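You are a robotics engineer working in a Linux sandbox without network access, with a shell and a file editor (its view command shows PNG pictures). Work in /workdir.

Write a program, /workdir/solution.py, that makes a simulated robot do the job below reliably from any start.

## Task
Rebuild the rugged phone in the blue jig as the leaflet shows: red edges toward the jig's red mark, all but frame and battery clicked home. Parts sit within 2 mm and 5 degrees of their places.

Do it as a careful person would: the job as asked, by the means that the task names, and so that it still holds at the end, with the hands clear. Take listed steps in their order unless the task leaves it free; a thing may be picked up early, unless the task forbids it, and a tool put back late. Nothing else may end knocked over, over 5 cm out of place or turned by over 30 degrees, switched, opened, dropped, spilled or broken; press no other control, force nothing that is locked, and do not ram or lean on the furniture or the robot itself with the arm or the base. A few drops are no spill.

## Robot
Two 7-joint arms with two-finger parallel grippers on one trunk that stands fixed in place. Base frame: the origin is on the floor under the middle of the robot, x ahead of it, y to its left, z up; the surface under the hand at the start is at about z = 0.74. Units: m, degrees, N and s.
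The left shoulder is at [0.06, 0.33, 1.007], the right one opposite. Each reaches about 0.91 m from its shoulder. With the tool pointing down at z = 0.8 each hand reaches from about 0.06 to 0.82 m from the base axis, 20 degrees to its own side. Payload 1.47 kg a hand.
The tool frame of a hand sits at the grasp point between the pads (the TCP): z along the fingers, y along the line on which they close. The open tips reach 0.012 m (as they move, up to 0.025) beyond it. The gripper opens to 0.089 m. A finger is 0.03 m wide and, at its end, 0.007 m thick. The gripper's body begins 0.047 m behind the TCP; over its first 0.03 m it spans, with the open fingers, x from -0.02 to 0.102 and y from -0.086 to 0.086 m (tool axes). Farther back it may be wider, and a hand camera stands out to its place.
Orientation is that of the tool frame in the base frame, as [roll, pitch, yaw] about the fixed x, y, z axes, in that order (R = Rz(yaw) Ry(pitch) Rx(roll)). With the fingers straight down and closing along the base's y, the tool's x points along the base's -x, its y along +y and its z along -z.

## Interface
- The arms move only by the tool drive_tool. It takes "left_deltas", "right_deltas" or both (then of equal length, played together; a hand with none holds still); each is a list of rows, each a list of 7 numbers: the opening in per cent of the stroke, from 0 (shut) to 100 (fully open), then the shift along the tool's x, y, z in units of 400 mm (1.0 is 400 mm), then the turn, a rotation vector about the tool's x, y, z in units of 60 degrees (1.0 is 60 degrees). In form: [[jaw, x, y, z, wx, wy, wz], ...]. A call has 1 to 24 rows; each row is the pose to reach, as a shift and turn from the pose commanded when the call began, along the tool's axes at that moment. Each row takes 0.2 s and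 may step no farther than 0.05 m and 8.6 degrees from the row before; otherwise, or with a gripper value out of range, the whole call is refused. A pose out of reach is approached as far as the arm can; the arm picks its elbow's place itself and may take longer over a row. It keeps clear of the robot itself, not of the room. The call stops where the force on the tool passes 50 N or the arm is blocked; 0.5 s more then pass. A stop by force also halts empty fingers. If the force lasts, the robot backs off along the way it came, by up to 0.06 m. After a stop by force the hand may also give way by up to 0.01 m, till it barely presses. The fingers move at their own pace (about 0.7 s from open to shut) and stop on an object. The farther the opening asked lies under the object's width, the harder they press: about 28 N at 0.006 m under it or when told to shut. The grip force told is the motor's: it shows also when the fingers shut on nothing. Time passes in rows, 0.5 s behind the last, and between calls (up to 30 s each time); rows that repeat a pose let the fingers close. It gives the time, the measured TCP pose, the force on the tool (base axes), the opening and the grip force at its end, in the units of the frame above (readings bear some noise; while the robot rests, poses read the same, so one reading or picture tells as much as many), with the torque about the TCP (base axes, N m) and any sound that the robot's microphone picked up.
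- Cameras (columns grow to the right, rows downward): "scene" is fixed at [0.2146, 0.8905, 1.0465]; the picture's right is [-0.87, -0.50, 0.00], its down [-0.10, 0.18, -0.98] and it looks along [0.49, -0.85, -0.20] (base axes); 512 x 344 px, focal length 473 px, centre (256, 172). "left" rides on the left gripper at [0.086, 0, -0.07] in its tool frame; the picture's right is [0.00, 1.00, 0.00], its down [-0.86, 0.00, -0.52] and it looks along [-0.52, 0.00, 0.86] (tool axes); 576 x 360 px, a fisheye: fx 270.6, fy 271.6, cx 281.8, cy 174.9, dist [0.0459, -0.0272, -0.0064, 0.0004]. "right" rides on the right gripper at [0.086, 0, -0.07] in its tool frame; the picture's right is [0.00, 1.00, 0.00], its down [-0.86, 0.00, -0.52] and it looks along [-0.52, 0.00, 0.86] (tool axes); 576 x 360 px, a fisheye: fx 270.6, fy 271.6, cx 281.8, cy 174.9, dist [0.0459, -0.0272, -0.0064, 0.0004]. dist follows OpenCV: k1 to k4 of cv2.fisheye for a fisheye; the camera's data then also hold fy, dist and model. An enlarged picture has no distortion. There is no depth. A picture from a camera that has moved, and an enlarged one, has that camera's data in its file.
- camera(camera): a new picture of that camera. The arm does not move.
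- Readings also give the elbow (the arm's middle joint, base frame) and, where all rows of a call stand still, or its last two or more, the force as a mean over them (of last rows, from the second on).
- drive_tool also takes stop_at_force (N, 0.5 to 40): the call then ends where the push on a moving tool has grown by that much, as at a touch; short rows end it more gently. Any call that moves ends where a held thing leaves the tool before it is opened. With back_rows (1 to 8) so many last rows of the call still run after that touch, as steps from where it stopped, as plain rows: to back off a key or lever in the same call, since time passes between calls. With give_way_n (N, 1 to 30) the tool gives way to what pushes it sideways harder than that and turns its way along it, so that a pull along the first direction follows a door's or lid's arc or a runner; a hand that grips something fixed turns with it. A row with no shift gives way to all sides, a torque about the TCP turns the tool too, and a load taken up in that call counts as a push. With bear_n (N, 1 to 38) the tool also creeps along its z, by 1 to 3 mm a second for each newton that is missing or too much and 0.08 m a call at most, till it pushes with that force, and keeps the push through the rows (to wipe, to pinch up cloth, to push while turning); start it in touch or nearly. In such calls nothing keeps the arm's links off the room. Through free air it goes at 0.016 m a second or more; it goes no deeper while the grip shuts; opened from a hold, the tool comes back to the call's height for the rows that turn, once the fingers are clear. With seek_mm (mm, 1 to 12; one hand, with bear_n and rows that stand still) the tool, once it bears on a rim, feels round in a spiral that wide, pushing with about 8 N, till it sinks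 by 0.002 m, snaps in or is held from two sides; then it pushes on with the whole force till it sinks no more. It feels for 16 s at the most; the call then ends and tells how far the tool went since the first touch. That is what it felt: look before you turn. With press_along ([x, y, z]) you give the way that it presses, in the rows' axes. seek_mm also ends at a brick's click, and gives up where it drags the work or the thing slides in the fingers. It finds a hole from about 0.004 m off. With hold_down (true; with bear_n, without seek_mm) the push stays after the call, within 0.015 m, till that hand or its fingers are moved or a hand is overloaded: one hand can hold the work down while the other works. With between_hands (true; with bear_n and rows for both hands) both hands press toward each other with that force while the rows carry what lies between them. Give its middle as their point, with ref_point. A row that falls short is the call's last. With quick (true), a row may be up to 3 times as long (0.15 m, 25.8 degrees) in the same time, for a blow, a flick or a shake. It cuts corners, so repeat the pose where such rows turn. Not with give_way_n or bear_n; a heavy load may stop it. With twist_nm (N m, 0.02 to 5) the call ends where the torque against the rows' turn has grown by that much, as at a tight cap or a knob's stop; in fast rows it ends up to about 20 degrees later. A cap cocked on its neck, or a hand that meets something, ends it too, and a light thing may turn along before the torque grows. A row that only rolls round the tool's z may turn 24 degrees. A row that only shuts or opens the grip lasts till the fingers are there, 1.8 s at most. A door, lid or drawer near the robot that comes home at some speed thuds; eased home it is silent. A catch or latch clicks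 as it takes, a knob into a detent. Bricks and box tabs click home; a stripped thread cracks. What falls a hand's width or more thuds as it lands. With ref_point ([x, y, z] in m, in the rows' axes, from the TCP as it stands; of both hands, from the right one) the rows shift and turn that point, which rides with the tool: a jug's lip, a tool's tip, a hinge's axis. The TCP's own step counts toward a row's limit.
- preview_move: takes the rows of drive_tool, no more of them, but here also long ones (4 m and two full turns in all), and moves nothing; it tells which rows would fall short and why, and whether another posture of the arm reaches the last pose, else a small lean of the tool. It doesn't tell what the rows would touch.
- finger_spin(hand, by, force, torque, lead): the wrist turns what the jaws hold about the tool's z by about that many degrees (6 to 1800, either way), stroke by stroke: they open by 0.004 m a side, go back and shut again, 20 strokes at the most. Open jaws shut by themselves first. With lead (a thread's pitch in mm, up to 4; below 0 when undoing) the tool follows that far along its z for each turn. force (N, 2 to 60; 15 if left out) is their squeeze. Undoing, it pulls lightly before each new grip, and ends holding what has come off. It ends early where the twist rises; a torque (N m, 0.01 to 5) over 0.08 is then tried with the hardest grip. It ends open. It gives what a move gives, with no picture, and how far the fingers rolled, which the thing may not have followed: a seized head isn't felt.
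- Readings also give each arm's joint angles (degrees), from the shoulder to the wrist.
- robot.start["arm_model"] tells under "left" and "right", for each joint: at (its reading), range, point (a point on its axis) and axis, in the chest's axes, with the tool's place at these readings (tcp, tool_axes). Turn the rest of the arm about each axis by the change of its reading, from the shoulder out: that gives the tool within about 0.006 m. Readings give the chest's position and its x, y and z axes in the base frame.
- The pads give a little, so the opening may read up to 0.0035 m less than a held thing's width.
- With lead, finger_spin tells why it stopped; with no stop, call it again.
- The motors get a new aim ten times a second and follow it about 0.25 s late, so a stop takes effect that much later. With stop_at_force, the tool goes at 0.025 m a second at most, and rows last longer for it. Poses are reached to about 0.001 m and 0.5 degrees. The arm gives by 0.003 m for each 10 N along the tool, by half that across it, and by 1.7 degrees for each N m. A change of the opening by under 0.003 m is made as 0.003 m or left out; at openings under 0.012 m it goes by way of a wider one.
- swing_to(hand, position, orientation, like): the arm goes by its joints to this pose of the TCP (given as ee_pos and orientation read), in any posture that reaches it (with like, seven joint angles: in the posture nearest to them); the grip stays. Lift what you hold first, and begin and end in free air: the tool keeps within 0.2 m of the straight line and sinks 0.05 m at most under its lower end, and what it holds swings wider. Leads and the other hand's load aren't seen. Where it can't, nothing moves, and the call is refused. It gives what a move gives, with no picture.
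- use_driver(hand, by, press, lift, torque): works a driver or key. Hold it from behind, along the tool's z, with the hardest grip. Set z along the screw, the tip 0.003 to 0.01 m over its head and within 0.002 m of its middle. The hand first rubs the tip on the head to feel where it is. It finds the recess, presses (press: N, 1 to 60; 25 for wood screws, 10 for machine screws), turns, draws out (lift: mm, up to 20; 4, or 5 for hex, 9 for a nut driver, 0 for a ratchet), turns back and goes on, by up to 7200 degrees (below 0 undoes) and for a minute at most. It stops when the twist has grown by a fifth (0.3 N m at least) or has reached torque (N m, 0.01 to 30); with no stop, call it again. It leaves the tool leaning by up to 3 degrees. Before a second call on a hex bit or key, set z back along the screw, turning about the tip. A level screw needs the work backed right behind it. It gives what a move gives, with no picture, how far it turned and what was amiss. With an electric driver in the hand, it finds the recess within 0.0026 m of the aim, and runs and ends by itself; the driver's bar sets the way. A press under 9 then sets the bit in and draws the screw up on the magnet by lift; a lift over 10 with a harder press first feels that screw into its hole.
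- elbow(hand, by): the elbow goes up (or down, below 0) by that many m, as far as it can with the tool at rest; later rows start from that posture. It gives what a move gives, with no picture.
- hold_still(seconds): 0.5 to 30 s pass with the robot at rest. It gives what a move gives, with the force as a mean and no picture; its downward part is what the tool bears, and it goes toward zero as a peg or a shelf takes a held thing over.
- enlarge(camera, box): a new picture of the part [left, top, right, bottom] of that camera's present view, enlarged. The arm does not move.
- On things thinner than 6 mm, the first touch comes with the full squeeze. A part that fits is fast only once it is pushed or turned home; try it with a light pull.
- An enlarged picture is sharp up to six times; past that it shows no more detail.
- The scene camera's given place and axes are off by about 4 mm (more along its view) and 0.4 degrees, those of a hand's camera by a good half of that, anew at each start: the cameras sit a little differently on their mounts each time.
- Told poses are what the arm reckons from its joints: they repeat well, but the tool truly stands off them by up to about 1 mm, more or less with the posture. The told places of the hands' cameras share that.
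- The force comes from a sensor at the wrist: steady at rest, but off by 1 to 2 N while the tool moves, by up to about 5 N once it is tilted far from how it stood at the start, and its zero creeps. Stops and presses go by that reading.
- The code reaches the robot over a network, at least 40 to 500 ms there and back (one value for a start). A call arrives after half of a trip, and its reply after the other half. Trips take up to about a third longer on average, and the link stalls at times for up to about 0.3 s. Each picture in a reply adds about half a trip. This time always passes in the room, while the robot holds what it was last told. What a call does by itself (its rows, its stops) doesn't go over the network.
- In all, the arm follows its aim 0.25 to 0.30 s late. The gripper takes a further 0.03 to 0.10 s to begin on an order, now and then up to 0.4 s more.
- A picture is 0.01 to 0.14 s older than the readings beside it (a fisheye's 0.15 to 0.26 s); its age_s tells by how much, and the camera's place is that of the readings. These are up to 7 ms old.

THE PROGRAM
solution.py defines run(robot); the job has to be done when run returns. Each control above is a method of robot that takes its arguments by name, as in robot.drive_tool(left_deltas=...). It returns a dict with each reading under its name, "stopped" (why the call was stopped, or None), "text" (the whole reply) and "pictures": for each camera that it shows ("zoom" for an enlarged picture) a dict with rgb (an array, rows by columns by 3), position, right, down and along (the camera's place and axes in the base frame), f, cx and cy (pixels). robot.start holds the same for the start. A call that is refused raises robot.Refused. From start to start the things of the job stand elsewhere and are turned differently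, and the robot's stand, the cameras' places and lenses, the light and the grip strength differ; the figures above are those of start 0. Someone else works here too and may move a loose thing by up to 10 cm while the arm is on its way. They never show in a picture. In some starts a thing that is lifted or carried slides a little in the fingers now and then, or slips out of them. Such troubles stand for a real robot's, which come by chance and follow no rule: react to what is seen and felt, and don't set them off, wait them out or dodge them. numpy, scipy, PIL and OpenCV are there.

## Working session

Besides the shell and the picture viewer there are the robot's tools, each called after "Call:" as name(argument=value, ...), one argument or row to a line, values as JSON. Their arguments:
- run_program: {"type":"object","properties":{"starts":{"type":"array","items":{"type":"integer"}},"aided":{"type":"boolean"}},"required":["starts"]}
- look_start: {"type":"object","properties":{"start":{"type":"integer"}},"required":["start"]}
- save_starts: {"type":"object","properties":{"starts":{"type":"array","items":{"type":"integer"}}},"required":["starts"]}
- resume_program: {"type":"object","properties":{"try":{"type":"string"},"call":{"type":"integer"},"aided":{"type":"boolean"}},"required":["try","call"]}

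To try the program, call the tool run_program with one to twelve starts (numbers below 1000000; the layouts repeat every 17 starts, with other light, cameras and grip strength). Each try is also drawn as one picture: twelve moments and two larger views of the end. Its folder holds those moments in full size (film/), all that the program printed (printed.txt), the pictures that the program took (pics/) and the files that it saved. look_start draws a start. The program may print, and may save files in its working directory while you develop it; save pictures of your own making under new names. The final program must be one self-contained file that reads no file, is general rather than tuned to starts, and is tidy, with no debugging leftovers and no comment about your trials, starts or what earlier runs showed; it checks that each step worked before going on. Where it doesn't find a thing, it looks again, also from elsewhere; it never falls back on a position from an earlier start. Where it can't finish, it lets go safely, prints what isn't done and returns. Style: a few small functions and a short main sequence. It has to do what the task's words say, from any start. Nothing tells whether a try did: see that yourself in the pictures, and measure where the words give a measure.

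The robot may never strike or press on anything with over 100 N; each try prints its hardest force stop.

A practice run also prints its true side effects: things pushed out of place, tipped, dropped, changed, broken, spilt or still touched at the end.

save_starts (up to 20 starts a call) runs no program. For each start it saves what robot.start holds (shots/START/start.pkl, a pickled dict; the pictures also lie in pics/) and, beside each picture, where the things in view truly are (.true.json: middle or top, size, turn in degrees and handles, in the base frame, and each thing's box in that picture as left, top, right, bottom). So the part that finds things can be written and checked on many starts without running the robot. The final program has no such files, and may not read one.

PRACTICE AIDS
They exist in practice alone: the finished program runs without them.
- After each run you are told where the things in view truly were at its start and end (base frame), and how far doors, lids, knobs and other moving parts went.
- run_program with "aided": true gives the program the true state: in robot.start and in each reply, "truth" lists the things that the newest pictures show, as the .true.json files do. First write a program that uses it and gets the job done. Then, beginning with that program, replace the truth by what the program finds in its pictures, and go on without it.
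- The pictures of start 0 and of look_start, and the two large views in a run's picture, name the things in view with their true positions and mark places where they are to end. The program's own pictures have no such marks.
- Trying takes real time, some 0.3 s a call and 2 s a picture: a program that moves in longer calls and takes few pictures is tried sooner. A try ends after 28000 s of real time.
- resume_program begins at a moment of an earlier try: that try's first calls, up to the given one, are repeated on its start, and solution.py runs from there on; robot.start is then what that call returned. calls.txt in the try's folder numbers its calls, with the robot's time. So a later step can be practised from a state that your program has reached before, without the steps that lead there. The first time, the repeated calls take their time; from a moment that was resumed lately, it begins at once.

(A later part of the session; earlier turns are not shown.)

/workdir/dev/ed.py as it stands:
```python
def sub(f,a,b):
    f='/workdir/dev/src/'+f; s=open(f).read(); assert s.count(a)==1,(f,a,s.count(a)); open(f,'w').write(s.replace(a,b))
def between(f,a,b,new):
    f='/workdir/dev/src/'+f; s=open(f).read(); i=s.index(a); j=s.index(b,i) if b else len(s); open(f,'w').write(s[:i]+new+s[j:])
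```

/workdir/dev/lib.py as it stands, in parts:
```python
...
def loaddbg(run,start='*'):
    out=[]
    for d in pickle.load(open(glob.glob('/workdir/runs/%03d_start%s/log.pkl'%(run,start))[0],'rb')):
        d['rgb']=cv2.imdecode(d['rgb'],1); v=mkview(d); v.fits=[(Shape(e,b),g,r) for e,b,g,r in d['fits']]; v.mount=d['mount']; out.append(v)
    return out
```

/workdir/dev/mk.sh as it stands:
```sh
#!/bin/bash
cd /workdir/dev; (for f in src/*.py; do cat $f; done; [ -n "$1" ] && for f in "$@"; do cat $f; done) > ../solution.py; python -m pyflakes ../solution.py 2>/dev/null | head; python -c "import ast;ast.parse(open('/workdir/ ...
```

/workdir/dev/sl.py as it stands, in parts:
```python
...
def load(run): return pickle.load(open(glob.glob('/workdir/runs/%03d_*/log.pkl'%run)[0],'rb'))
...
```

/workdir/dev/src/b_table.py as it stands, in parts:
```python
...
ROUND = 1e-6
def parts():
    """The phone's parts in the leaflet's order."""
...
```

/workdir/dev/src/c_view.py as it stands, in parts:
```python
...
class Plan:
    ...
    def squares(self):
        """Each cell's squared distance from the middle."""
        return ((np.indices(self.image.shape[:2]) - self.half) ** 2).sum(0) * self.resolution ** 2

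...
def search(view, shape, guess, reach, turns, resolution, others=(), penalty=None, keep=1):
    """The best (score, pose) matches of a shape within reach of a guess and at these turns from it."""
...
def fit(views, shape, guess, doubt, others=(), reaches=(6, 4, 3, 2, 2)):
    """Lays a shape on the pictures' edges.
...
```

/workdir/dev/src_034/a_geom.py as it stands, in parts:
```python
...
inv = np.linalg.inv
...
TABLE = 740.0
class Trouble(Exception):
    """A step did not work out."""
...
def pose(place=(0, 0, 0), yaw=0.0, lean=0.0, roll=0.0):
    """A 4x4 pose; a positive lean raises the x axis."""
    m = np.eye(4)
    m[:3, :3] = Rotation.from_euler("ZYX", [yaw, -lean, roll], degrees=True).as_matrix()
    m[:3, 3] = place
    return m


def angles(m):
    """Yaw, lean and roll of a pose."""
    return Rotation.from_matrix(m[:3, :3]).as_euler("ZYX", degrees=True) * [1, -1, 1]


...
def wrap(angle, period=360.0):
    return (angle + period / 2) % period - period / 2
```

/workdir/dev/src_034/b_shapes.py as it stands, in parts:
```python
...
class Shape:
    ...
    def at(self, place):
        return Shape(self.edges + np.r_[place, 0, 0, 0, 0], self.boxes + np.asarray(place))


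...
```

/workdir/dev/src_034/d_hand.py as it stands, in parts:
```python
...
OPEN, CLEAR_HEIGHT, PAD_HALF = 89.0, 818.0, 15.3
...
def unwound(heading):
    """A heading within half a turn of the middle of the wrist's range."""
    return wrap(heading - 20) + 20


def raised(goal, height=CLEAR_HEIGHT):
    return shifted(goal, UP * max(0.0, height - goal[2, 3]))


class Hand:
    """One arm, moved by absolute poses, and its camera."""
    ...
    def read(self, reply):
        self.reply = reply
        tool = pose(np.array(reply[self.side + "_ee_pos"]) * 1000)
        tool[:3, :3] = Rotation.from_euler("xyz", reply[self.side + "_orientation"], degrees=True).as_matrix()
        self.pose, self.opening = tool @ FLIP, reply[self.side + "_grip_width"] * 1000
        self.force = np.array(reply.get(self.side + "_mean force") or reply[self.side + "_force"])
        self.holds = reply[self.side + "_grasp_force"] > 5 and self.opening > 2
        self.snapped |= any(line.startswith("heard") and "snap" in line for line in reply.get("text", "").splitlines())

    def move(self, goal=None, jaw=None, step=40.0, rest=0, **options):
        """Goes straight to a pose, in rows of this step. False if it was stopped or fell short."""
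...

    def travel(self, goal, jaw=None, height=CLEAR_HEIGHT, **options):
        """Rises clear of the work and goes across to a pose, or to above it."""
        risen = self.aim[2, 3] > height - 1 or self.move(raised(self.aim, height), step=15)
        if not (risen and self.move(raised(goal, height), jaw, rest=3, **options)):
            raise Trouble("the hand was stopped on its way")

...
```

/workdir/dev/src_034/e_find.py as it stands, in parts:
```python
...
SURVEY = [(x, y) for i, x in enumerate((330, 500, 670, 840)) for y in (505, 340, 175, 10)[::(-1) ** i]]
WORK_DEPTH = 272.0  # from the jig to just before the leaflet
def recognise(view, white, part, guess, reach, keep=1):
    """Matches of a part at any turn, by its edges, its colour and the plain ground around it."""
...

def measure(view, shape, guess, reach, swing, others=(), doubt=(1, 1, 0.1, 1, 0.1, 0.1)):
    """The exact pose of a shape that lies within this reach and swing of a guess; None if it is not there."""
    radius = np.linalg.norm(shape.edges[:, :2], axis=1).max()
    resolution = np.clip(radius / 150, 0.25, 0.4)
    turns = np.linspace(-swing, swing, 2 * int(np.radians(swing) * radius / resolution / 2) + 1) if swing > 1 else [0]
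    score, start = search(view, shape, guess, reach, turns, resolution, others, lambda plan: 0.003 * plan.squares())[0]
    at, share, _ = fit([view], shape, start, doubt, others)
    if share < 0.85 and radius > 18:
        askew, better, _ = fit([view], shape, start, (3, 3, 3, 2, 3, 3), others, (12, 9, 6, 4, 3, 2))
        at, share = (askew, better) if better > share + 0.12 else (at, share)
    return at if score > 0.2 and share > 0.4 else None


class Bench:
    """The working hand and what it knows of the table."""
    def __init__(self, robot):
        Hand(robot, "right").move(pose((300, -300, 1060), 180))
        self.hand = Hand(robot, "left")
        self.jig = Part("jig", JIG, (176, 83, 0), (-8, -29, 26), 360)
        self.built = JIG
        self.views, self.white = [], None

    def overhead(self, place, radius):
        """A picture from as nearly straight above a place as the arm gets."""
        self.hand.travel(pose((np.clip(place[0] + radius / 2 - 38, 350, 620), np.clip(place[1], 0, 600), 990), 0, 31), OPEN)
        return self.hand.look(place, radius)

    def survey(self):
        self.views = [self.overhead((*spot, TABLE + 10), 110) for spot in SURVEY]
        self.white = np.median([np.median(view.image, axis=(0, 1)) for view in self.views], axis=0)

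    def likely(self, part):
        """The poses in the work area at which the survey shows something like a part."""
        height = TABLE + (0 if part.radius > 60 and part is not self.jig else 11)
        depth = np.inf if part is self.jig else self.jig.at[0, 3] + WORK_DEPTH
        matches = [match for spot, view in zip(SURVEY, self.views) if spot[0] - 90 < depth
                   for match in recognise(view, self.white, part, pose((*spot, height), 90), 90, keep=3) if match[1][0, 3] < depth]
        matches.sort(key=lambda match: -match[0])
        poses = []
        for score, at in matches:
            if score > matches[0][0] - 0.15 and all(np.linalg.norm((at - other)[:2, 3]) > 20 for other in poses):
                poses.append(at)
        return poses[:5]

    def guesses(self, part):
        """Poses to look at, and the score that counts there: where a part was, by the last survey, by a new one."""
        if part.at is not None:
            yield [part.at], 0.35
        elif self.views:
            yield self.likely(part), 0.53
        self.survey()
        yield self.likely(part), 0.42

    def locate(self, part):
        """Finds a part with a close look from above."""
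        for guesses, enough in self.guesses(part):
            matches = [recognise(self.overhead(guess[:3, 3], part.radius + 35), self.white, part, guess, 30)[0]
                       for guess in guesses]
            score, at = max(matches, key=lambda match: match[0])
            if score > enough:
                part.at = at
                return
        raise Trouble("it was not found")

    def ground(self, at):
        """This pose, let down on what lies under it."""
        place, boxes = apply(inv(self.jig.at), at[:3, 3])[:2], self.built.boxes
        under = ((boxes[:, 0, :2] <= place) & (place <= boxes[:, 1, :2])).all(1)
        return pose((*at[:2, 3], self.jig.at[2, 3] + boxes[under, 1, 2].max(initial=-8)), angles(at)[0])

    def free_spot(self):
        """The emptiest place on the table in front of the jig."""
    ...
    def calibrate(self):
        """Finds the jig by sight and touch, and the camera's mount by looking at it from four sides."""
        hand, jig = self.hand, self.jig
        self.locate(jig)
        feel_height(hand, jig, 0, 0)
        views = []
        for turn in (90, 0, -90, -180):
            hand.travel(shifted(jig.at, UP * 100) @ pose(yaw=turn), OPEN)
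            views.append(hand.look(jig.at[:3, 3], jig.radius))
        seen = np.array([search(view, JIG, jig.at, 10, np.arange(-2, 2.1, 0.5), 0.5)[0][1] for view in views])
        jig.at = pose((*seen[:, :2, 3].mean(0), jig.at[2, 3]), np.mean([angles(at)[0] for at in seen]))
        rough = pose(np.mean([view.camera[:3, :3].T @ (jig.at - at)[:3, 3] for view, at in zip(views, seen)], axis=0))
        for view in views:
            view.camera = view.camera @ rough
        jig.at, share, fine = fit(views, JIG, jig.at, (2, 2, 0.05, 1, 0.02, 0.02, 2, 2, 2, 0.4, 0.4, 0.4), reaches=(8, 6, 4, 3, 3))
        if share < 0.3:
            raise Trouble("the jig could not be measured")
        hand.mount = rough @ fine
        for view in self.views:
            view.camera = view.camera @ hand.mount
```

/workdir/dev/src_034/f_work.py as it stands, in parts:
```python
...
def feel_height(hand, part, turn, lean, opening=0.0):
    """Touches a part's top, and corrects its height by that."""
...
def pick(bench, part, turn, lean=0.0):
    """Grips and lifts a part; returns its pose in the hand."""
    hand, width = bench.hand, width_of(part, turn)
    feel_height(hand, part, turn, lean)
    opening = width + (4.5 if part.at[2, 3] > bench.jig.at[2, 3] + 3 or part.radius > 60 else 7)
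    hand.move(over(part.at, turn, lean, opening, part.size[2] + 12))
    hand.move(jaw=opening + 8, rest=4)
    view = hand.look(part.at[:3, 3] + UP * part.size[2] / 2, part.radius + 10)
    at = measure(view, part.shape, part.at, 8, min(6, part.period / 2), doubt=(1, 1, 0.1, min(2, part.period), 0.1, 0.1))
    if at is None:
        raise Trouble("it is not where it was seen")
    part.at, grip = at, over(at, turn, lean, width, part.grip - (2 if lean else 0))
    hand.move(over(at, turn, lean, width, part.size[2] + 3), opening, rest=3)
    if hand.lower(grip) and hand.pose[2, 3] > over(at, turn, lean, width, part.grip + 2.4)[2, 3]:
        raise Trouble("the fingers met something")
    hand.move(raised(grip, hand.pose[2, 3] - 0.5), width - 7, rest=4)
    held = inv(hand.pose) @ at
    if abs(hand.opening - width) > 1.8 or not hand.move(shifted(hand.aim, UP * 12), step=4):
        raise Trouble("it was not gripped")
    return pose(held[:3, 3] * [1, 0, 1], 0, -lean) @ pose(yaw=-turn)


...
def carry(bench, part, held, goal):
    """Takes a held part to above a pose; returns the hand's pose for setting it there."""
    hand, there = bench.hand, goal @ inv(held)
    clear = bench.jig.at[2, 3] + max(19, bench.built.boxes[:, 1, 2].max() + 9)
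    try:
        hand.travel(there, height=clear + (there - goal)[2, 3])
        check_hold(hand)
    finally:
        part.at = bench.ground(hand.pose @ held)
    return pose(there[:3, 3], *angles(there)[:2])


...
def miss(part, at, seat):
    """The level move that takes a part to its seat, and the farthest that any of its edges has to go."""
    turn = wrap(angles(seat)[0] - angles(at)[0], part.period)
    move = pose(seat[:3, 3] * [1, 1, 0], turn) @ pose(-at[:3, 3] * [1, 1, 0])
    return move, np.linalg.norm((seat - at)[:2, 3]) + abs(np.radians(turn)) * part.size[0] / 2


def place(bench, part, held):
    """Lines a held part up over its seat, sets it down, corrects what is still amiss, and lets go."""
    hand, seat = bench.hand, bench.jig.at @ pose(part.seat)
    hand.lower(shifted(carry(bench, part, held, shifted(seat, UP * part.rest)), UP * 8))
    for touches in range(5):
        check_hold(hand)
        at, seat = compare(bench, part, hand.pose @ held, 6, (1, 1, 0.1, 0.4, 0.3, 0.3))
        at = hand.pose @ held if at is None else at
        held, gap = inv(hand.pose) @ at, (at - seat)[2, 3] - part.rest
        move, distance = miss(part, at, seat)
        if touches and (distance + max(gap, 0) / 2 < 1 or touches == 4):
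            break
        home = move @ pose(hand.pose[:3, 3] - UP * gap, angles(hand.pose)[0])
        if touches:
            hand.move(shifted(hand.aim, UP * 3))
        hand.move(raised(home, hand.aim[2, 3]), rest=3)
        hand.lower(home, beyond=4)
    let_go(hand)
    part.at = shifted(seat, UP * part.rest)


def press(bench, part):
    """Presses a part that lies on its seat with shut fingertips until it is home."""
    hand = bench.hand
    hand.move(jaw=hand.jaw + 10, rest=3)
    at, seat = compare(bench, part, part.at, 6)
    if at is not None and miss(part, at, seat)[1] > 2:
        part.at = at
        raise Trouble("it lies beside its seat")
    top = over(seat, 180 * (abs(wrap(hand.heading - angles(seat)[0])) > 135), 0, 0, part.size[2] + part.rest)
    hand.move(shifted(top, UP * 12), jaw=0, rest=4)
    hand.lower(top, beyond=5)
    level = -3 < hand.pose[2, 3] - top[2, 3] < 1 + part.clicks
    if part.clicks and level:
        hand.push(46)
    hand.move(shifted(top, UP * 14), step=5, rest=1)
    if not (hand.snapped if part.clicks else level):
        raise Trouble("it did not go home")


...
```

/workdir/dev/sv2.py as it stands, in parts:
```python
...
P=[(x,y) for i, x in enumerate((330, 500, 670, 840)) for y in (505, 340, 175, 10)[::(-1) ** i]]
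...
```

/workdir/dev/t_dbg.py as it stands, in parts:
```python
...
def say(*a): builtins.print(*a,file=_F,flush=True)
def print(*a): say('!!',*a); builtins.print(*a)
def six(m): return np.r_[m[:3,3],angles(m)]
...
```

```bash
cd /workdir/dev; cat > zz.py <<'E'
from lib import *
import re,sys,pickle
from multiprocessing import Pool
cv2.setNumThreads(1)
def job(a):
    run,s=a; V=loaddbg(run,s); P={p.name:p for p in parts()}; out=[]
    for sec in open('/workdir/runs/%03d_start%d/dbg.txt'%(run,s)).read().split('\n== ')[1:]:
        p=[q for n,q in P.items() if sec.startswith('install '+n)][0]
        if '\n press ' not in sec: continue
        pl=sec.split('\n place ')[-1]; pl,_,pr=pl.partition('\n press ')
        m=re.search(r'\n    t\d+ \[\s*\S+\s+\S+\s+(\S+)',pr)
        if not m: continue
        ids=sorted(set(int(i) for i in re.findall(r'#(\d+) meas',pl))); ids=[ids[0],ids[-1],int(re.search(r'#(\d+) meas',pr).group(1))]
        row=[]
        for i in ids:
            v=V[i]; (ps,pg,pa),(bs,bg,ba)=v.fits[:2]; oth=[(ps,pa)]
            start=search(v,bs,bg,3.5,[0],0.4,oth,lambda plan:0.002*plan.squares())[0][1]
            a1,s1,_=fit([v],bs,start,(1,1,0.1,0.2,0.05,0.05),oth)
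            a2,s2,_=fit([v],bs,start,(3,3,2,0.2,0.05,0.05),oth,(10,8,6,4,3,2,2))
            row+= [(a2-bg)[2,3],s1,s2]
        out.append((s,p.name,float(m.group(1))-(bg[2,3]+p.seat[2]+p.size[2]+p.rest+24.1),float(re.search(r'J \[\s*(-?\d+)',pr).group(1)),*row))
    return out
if __name__=='__main__':
    R=sum(Pool(2).map(job,[(34,s) for s in (13,17,19,20,21,22,24,25,27,28,31,32)]),[]); pickle.dump(R,open('/tmp/zz.pkl','wb'))
    for p in parts():
        a=np.array([r[2:] for r in R if r[1]==p.name]); t=a[:,0]
        print('%-16s'%p.name,'touch %5.2f sd %.2f |'%(t.mean(),t.std()),' | '.join('z %5.2f sd %.2f, -touch sd %.2f, share %.2f>%.2f'%(a[:,k].mean(),a[:,k].std(),(a[:,k]-t).std(),a[:,k+1].mean(),a[:,k+2].mean()) for k in (2,8)))
    for s in (13,17,24,31): print(s,' '.join('%s%.1f/%.1f'%('*'*(r[3]>100),r[2],r[4]) for r in R if r[0]==s))
E
time python zz.py
```

```text
screen frame     touch -0.10 sd 0.19 | z  0.45 sd 0.16, -touch sd 0.23, share 0.84>0.86 | z  0.38 sd 0.20, -touch sd 0.25, share 0.83>0.84
logic board      touch -0.04 sd 0.21 | z  0.49 sd 0.15, -touch sd 0.30, share 0.81>0.83 | z  0.46 sd 0.21, -touch sd 0.33, share 0.81>0.82
charging board   touch -0.07 sd 0.18 | z  0.07 sd 0.18, -touch sd 0.22, share 0.86>0.90 | z  0.12 sd 0.32, -touch sd 0.24, share 0.73>0.75
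wide camera      touch -0.16 sd 0.56 | z  0.31 sd 0.57, -touch sd 0.17, share 0.92>0.93 | z  0.27 sd 0.58, -touch sd 0.17, share 0.91>0.92
earpiece         touch -0.17 sd 0.58 | z  0.21 sd 0.65, -touch sd 0.31, share 0.84>0.86 | z  0.18 sd 0.56, -touch sd 0.23, share 0.84>0.84
main camera      touch -0.29 sd 0.70 | z  0.49 sd 0.60, -touch sd 0.28, share 0.71>0.76 | z  0.39 sd 0.65, -touch sd 0.23, share 0.82>0.84
large shield     touch -0.20 sd 0.71 | z  0.30 sd 0.65, -touch sd 0.22, share 0.86>0.89 | z  0.37 sd 0.75, -touch sd 0.21, share 0.89>0.90
small shield     touch -0.17 sd 0.61 | z  0.24 sd 0.82, -touch sd 0.28, share 0.85>0.89 | z  0.27 sd 0.69, -touch sd 0.25, share 0.90>0.91
vibration motor  touch  0.03 sd 0.37 | z -0.36 sd 1.19, -touch sd 1.07, share 0.70>0.69 | z  0.07 sd 0.41, -touch sd 0.32, share 0.77>0.78
loudspeaker      touch -0.27 sd 0.42 | z  0.51 sd 0.57, -touch sd 0.57, share 0.66>0.73 | z  0.73 sd 0.29, -touch sd 0.42, share 0.71>0.74
thick battery    touch  0.00 sd 0.13 | z  0.59 sd 0.19, -touch sd 0.26, share 0.82>0.84 | z  0.54 sd 0.17, -touch sd 0.17, share 0.80>0.81
back shell       touch  0.03 sd 0.17 | z -0.36 sd 1.09, -touch sd 1.07, share 0.75>0.75 | z  0.40 sd 0.25, -touch sd 0.34, share 0.84>0.85
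lens cover       touch -0.17 sd 0.60 | z  0.37 sd 0.67, -touch sd 0.33, share 0.72>0.77 | z  0.50 sd 0.63, -touch sd 0.27, share 0.70>0.74
finger sensor    touch -0.12 sd 0.54 | z  0.45 sd 0.75, -touch sd 0.37, share 0.76>0.83 | z  0.31 sd 0.69, -touch sd 0.33, share 0.78>0.84
card hatch       touch -0.09 sd 0.59 | z  0.64 sd 0.71, -touch sd 0.36, share 0.77>0.83 | z  0.73 sd 0.80, -touch sd 0.38, share 0.77>0.84
13 0.2/0.7 0.1/0.7 0.3/0.1 *-1.9/-1.5 *-2.0/-1.6 *-2.3/-1.1 *-2.1/-1.6 *-1.8/-2.1 0.3/-1.4 0.1/0.8 0.2/0.5 0.3/0.1 *-2.0/-1.5 *-1.8/-2.0 *-1.9/-1.5
17 -0.3/0.7 -0.5/0.7 -0.1/0.1 -0.0/0.4 0.1/0.4 *-0.6/0.2 *-0.7/-0.0 *-0.6/-0.1 *-0.6/0.2 *-1.1/0.5 -0.2/1.0 -0.1/-0.6 -0.1/0.4 -0.1/1.1 -0.1/1.0
24 -0.2/0.3 0.2/0.5 0.0/-0.3 *0.4/0.7 *0.3/0.7 *0.3/0.6 *0.4/0.4 *0.4/0.5 *0.3/2.0 *0.0/-0.2 *0.1/0.8 *0.3/0.1 *0.4/0.4 *0.4/0.6 *0.5/0.5
31 0.0/0.6 -0.2/0.6 -0.1/0.2 -0.1/0.4 -0.0/0.4 -0.1/0.6 0.0/0.6 -0.2/0.4 0.0/-2.0 -0.3/0.6 -0.1/0.4 -0.0/-2.2 -0.3/-0.3 -0.1/0.7 -0.1/0.6
real	1m18.559s
user	2m7.799s
sys	0m9.546s
```

```bash
cd /workdir/dev; python - <<'E'
import pickle,numpy as np
R=pickle.load(open('/tmp/zz.pkl','rb'))
for r in R:
    if abs(r[2])>0.9 or max(abs(r[k]-0.45-r[2]) for k in (4,7,10))>0.9:
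        print(r[0],'%-16s'%r[1],'touch %4.1f'%r[2],' | '.join('%4.1f %.2f>%.2f'%(r[k]-0.45,r[k+1],r[k+2]) for k in (4,7,10)))
E
```

```text
13 wide camera      touch -1.9 -1.9 0.80>0.96 | -2.0 0.71>0.89 | -2.0 0.73>0.91
13 earpiece         touch -2.0 -2.1 0.82>0.90 | -2.2 0.75>0.81 | -1.9 0.85>0.87
13 main camera      touch -2.3 -1.6 0.68>0.76 | -1.9 0.61>0.75 | -2.0 0.76>0.85
13 large shield     touch -2.1 -2.1 0.66>0.87 | -2.2 0.65>0.86 | -2.2 0.77>0.87
13 small shield     touch -1.8 -2.5 0.67>0.93 | -1.9 0.67>0.86 | -2.2 0.84>0.93
13 vibration motor  touch  0.3 -1.9 0.79>0.86 | -1.3 0.84>0.84 | -0.8 0.92>0.92
13 lens cover       touch -2.0 -2.0 0.60>0.75 | -1.0 0.64>0.68 | -1.9 0.64>0.74
13 finger sensor    touch -1.8 -2.4 0.65>0.83 | -2.3 0.63>0.83 | -2.3 0.52>0.84
13 card hatch       touch -1.9 -1.9 0.53>0.74 | -2.1 0.57>0.83 | -2.1 0.59>0.80
17 loudspeaker      touch -1.1  0.1 0.70>0.73 | -0.1 0.76>0.79 |  0.4 0.73>0.76
17 lens cover       touch -0.1 -0.0 0.72>0.74 |  0.8 0.60>0.73 |  0.1 0.67>0.71
19 vibration motor  touch  0.2 -1.0 0.67>0.61 | -2.1 0.65>0.57 | -0.5 0.69>0.71
19 lens cover       touch -0.2  0.5 0.68>0.79 |  0.8 0.67>0.74 |  0.2 0.68>0.72
20 vibration motor  touch  0.2 -1.0 0.65>0.58 | -0.7 0.72>0.74 | -0.1 0.62>0.63
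20 loudspeaker      touch -0.1 -1.0 0.63>0.62 | -0.8 0.62>0.57 | -0.2 0.68>0.72
20 back shell       touch  0.1 -1.1 0.83>0.84 | -0.2 0.74>0.75 | -0.1 0.80>0.80
21 vibration motor  touch  0.3  0.2 0.68>0.70 | -1.0 0.78>0.61 | -0.2 0.80>0.81
21 lens cover       touch  0.1  0.3 0.74>0.82 |  1.4 0.62>0.72 |  0.7 0.61>0.72
21 card hatch       touch  0.1  1.2 0.71>0.84 |  0.9 0.73>0.85 |  1.1 0.74>0.87
24 small shield     touch  0.4  0.1 0.85>0.87 | -1.1 0.76>0.75 |  0.3 0.91>0.89
24 vibration motor  touch  0.3  1.5 0.73>0.64 | -0.3 0.73>0.73 | -0.2 0.80>0.82
24 loudspeaker      touch  0.0 -0.6 0.60>0.74 | -1.6 0.62>0.60 |  0.6 0.64>0.77
25 large shield     touch -1.0 -0.5 0.92>0.93 | -0.7 0.90>0.92 | -0.6 0.91>0.90
25 vibration motor  touch -0.9 -2.8 0.63>0.62 | -3.3 0.49>0.57 | -0.9 0.71>0.70
25 loudspeaker      touch -1.1 -0.8 0.69>0.69 | -0.7 0.68>0.73 | -0.1 0.68>0.67
25 back shell       touch  0.0 -3.5 0.61>0.68 | -0.4 0.85>0.85 | -0.2 0.90>0.90
25 lens cover       touch -0.2  0.5 0.67>0.76 |  1.0 0.63>0.69 |  0.1 0.63>0.65
27 vibration motor  touch  0.1  0.3 0.79>0.75 | -1.5 0.64>0.69 | -0.0 0.81>0.84
28 vibration motor  touch -0.0 -1.5 0.64>0.60 |  0.2 0.73>0.71 | -0.0 0.73>0.77
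31 large shield     touch  0.0  0.1 0.92>0.93 | -1.2 0.86>0.83 | -0.1 0.93>0.92
31 vibration motor  touch  0.0 -2.4 0.74>0.75 | -1.2 0.75>0.76 | -0.8 0.75>0.76
31 back shell       touch -0.0 -2.6 0.86>0.67 | -0.3 0.92>0.90 | -0.2 0.93>0.93
```

```bash
cd /workdir/dev; cat > t_bar.py <<'E'


def run(robot):
    bench = Bench(robot); hand, jig = bench.hand, bench.jig
    bench.locate(jig); out = []
    for x, turn in ((0, 0), (94, 0), (90, 0), (98, 0), (0, 180), (94, 180), (-94, 180)):
        p = replace(jig, at=jig.at @ pose((x, 0, 0)), size=(0, 0, 4))
        feel_height(hand, p, turn, 0); out.append('%d/%d: %.2f' % (x, turn, p.at[2, 3] + 4))
    print(*out); hand.travel(pose((400, 400, 1000)), OPEN)
E
./mk.sh t_bar.py
```

```text
(no output)
```

Call:
run_program(
  starts=[13,31],
  aided=true,
)

```text
start 13: the program ran to its end; ended at 147 s after 68 calls; force stops 0; side effects: none; picture: runs/035_start13/film.png
truly, at the start (base frame, m): screen frame middle [0.636, 0.182, 0.744], turned -93.0 degrees; thick battery middle [0.616, 0.034, 0.755], turned -89.0 degrees; logic board middle [0.441, 0.03, 0.753], turned -89.0 degrees; charging board middle [0.526, 0.032, 0.753], turned -89.0 degrees; main camera middle [0.491, 0.395, 0.754], turned -83.0 degrees; wide camera middle [0.497, 0.344, 0.754], turned -83.0 degrees; earpiece middle [0.546, 0.403, 0.754], turned -83.0 degrees; large shield middle [0.553, 0.351, 0.753], turned -83.0 degrees; small shield middle [0.602, 0.41, 0.753], turned -83.0 degrees; loudspeaker middle [0.609, 0.358, 0.754], turned -83.0 degrees; vibration motor middle [0.657, 0.417, 0.754], turned -83.0 degrees; back shell middle [0.732, 0.2, 0.747], turned -92.0 degrees; lens cover middle [0.664, 0.365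, 0.753], turned -83.0 degrees; finger sensor middle [0.713, 0.424, 0.753], turned -83.0 degrees; card hatch middle [0.72, 0.372, 0.753], turned -83.0 degrees; microscope head middle [0.564, -0.085, 0.8], turned -90.0 degrees
truly, at the end (base frame, m): screen frame middle [0.636, 0.182, 0.744], turned -93.0 degrees; thick battery middle [0.616, 0.034, 0.755], turned -89.0 degrees; logic board middle [0.441, 0.03, 0.753], turned -89.0 degrees; charging board middle [0.526, 0.032, 0.753], turned -89.0 degrees; main camera middle [0.491, 0.395, 0.754], turned -83.0 degrees; wide camera middle [0.497, 0.344, 0.754], turned -83.0 degrees; earpiece middle [0.546, 0.403, 0.754], turned -83.0 degrees; large shield middle [0.553, 0.351, 0.753], turned -83.0 degrees; small shield middle [0.602, 0.41, 0.753], turned -83.0 degrees; loudspeaker middle [0.609, 0.358, 0.754], turned -83.0 degrees; vibration motor middle [0.657, 0.417, 0.754], turned -83.0 degrees; back shell middle [0.732, 0.2, 0.747], turned -92.0 degrees; lens cover middle [0.664, 0.365, 0.753], turned -83.0 degrees; finger sensor middle [0.713, 0.424, 0.753], turned -83.0 degrees; card hatch middle [0.72, 0.372, 0.753], turned -83.0 degrees; screw pot middle [0.506, 0.497, 0.752], turned -90.0 degrees
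0/0: 752.80 94/0: 757.70 90/0: 757.90 98/0: 757.70 0/180: 752.40 94/180: 757.50 -94/180: 757.60

start 31: the program ran to its end; ended at 145 s after 68 calls; force stops 0; side effects: none; picture: runs/035_start31/film.png
truly, at the start (base frame, m): screen frame middle [0.735, 0.202, 0.744], turned 89.0 degrees; thick battery middle [0.805, 0.02, 0.755], turned -90.0 degrees; logic board middle [0.63, 0.02, 0.753], turned -90.0 degrees; charging board middle [0.715, 0.02, 0.753], turned -90.0 degrees; main camera middle [0.603, 0.406, 0.754], turned -90.0 degrees; wide camera middle [0.604, 0.354, 0.754], turned -90.0 degrees; earpiece middle [0.659, 0.406, 0.754], turned -90.0 degrees; large shield middle [0.66, 0.354, 0.753], turned -90.0 degrees; small shield middle [0.715, 0.407, 0.753], turned -90.0 degrees; loudspeaker middle [0.716, 0.355, 0.754], turned -90.0 degrees; back shell middle [0.827, 0.19, 0.747], turned 95.0 degrees; lens cover middle [0.772, 0.355, 0.753], turned -90.0 degrees; card hatch middle [0.828, 0.355, 0.753], turned -90.0 degrees; pot lid middle [0.575, 0.55, 0.744], turned -90.0 degrees; screw pot middle [0.606, 0.497, 0.752], turned -90.0 degrees; stage clip middle [0.424, -0.17, 0.759], turned 180.0 degrees
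truly, at the end (base frame, m): screen frame middle [0.735, 0.202, 0.744], turned 89.0 degrees; thick battery middle [0.805, 0.02, 0.755], turned -90.0 degrees; logic board middle [0.63, 0.02, 0.753], turned -90.0 degrees; charging board middle [0.715, 0.02, 0.753], turned -90.0 degrees; main camera middle [0.603, 0.406, 0.754], turned -90.0 degrees; wide camera middle [0.604, 0.354, 0.754], turned -90.0 degrees; earpiece middle [0.659, 0.406, 0.754], turned -90.0 degrees; large shield middle [0.66, 0.354, 0.753], turned -90.0 degrees; small shield middle [0.715, 0.407, 0.753], turned -90.0 degrees; loudspeaker middle [0.716, 0.355, 0.754], turned -90.0 degrees; back shell middle [0.827, 0.19, 0.747], turned 95.0 degrees; lens cover middle [0.772, 0.355, 0.753], turned -90.0 degrees; card hatch middle [0.828, 0.355, 0.753], turned -90.0 degrees; pillar cap middle [0.355, -0.32, 0.748], turned -90.0 degrees; stop collar middle [0.355, -0.255, 0.747], turned -90.0 degrees; eyepiece middle [0.44, -0.274, 0.765], turned -90.0 degrees
0/0: 752.20 94/0: 757.30 90/0: 757.60 98/0: 757.30 0/180: 752.50 94/180: 757.30 -94/180: 757.40
```

```bash
cd /workdir/dev; python - <<'E'
from ed import *
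e='e_find.py'; w='f_work.py'; h='d_hand.py'
sub(h,'''        self.snapped |=''','''        self.flipped = reply[self.side + "_joint angles"][1] < 0
        self.snapped |=''')
sub(h,'''    def travel(self''','''    def lengthwise(self, at):
        """The turn, 0 or 180, that lays the pads along a thing's x axis with the lesser roll of the wrist."""
        return 180 * (abs(wrap(self.heading - angles(at)[0])) > 135)

    def travel(self''')
sub(e,'others=(), doubt=(1, 1, 0.1, 1, 0.1, 0.1)):','doubt, others=(), loose=True):')
sub(e,'''    """The exact pose of a shape that lies within this reach and swing of a guess; None if it is not there."""''','''    """The exact pose of a shape within this reach and swing of a guess (None if not there); a loose one may tilt."""''')
sub(e,'if share < 0.85 and radius > 18:','if loose and share < 0.85 and radius > 18:')
sub(e,'''        self.views, self.white = [], None
''','''        self.views, self.white, self.heights, self.lie = [], None, {}, 90.0
''')
between(e,'    def likely(self','    def ground','''    def likely(self, part):
        """The poses in the work area at which the survey shows something like a part."""
        height = TABLE + (0 if part.radius > 60 and part is not self.jig else 11)
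        yaw = self.lie if part.period == ROUND else 90
        depth = np.inf if part is self.jig else self.jig.at[0, 3] + WORK_DEPTH
        matches = [match for spot, view in zip(SURVEY, self.views) if spot[0] - 90 < depth
                   for match in recognise(view, self.white, part, pose((*spot, height), yaw), 90, keep=3) if match[1][0, 3] < depth]
        matches.sort(key=lambda match: -match[0])
        poses = []
        for score, at in matches:
            if score > matches[0][0] - 0.15 and all(np.linalg.norm((at - other)[:2, 3]) > 20 for other in poses):
                poses.append(at)
        return poses[:5]

    def inspect(self, part, guesses):
        """The best (score, pose) of a part in close looks at these guesses."""
        matches = [recognise(self.overhead(at[:3, 3], part.radius + 35), self.white, part, at, 30)[0] for at in guesses]
        return max(matches, key=lambda match: match[0], default=(0, None))

    def locate(self, part):
        """Finds a part where it was or where the last survey shows it, else by a new survey."""
        known = part.at is not None
        score, at = self.inspect(part, [part.at] if known else self.likely(part))
        if score < 0.53:
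            self.survey()
            score, at = max((score + 0.15 * known, at), self.inspect(part, self.likely(part)), key=lambda match: match[0])
        if score < 0.45:
            raise Trouble("it was not found")
        if part.period == 180 and not known:
            self.lie = angles(at)[0]  # round parts are taken to lie like their neighbours
        part.at = at

    def level(self):
        """Sets the jig's height by its end bar; the arm tells another height once its shoulder has flipped."""
        hand, jig = self.hand, self.jig
        if hand.flipped not in self.heights and not hand.holds:
            bar, back = replace(jig, at=jig.at @ pose((94, 0, 0)), size=(0, 0, 5)), hand.aim
            feel_height(hand, bar, hand.lengthwise(jig.at), 0)
            if not self.heights or abs(bar.at[2, 3] - jig.at[2, 3]) < 3.2:
                self.heights[hand.flipped] = bar.at[2, 3]
            hand.travel(back if len(self.heights) > 1 else hand.aim)
        jig.at[2, 3] = self.heights.get(hand.flipped, jig.at[2, 3])

''')
E
grep -n "measure(" src/*.py
```

```text
src/e_find.py:24:def measure(view, shape, guess, reach, swing, doubt, others=(), loose=True):
src/f_work.py:32:    at = measure(view, part.shape, part.at, 8, min(6, part.period / 2), doubt=(1, 1, 0.1, min(2, part.period), 0.1, 0.1))
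src/f_work.py:101:    at = measure(view, part.shape, guess, reach, min(2 * doubt[3], part.period / 2), [(bench.built, bench.jig.at)], doubt)
src/f_work.py:102:    jig = measure(view, bench.built, bench.jig.at, 2.5, 0, [(part.shape, guess if at is None else at)], (1, 1, 0.1, 0.2, 0.05, 0.05))
```

```bash
cd /workdir/dev; python - <<'E'
from ed import *
e='e_find.py'; w='f_work.py'; h='d_hand.py'
sub(e,'hand.travel(back if len(self.heights) > 1 else hand.aim)','hand.travel(back)')
sub(e,'''        feel_height(hand, jig, 0, 0)
''','''        self.level()
''')
sub(w,'min(6, part.period / 2), doubt=(1, 1','min(6, part.period / 2), (1, 1')
sub(w,'[(bench.built, bench.jig.at)], doubt)','doubt, [(bench.built, bench.jig.at)])')
sub(w,'''    jig = measure(view, bench.built, bench.jig.at, 2.5, 0, [(part.shape, guess if at is None else at)], (1, 1, 0.1, 0.2, 0.05, 0.05))
''','''    cover = [(part.shape, guess if at is None else at)]
    jig = measure(view, bench.built, bench.jig.at, 3, 0, (1, 1, 0.1, 0.2, 0.05, 0.05), cover, loose=False)
''')
sub(w,'''    feel_height(hand, part, turn, lean)
    opening =''','''    feel_height(hand, part, turn, lean)
    bench.level()
    opening =''')
sub(w,'''UP * 8))
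    for touches''','''UP * 8))
    bench.level()
    for touches''')
sub(w,'180 * (abs(wrap(hand.heading - angles(seat)[0])) > 135)','hand.lengthwise(seat)')
sub(w,'if at is not None and miss(part, at, seat)[1] > 2:','if at is not None and miss(part, at, seat)[1] > 2 and not hand.snapped:')
sub(w,'height=clear + (there - goal)[2, 3])','height=clear + (there - goal)[2, 3], step=25)')
s=open('t_dbg.py').read()
s+='''
_level=Bench.level
def level(self):
    n=len(self.heights); _level(self)
    if len(self.heights)>n: say('  heights',self.heights)
Bench.level=level
'''
open('t_dbg.py','w').write(s)
E
cat > t_drop.py <<'E'


import random
_rng=random.Random(); _done=set(); _DROP=[None]
_row=Hand.row
def row(self,goal):
    if _DROP[0] is not None and np.linalg.norm(goal[:2,3]-_DROP[0][0])<=_DROP[0][1]:
        self.jaw=self.opening+5; _DROP[0]=None
    return _row(self,goal)
Hand.row=row
_carry=carry
def carry(bench,part,held,goal):
    h=bench.hand
    if not _done: _rng.seed(int(bench.white[0]*1000)); _done.add(0)
    if part.name not in _done and _rng.random()<0.6:
        _done.add(part.name); there=goal@inv(held); d=np.linalg.norm((there-h.aim)[:2,3]); f=_rng.choice([_rng.uniform(0,d),_rng.uniform(0,90),_rng.uniform(20,70)])
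        clear=bench.jig.at[2,3]+max(19,bench.built.boxes[:,1,2].max()+9); hz=clear+(there-goal)[2,3]
        h.move(raised(h.aim,hz),step=15); k=min(1,max(0,1-(f-25)/d)); a=h.aim
        yaw=h.heading+k*(unwound(angles(there)[0])-h.heading)
        _DROP[0]=(there[:2,3].copy(),f+25); h.move(pose((*(a[:2,3]+k*(there-a)[:2,3]),hz),yaw,angles(there)[1]),step=25)
        if _DROP[0] is not None: _DROP[0]=None; h.move(jaw=h.opening+5,rest=2)
        part.at=bench.ground(h.pose@held); say('  DROP',six(inv(bench.jig.at)@part.at))
        raise Trouble('DROP')
    return _carry(bench,part,held,goal)
def print(*a):
    say('!!',*a)
    if 'DROP' not in a[0]: builtins.print(*a)
E
./mk.sh t_dbg.py t_drop.py
```

```text
(no output)
```

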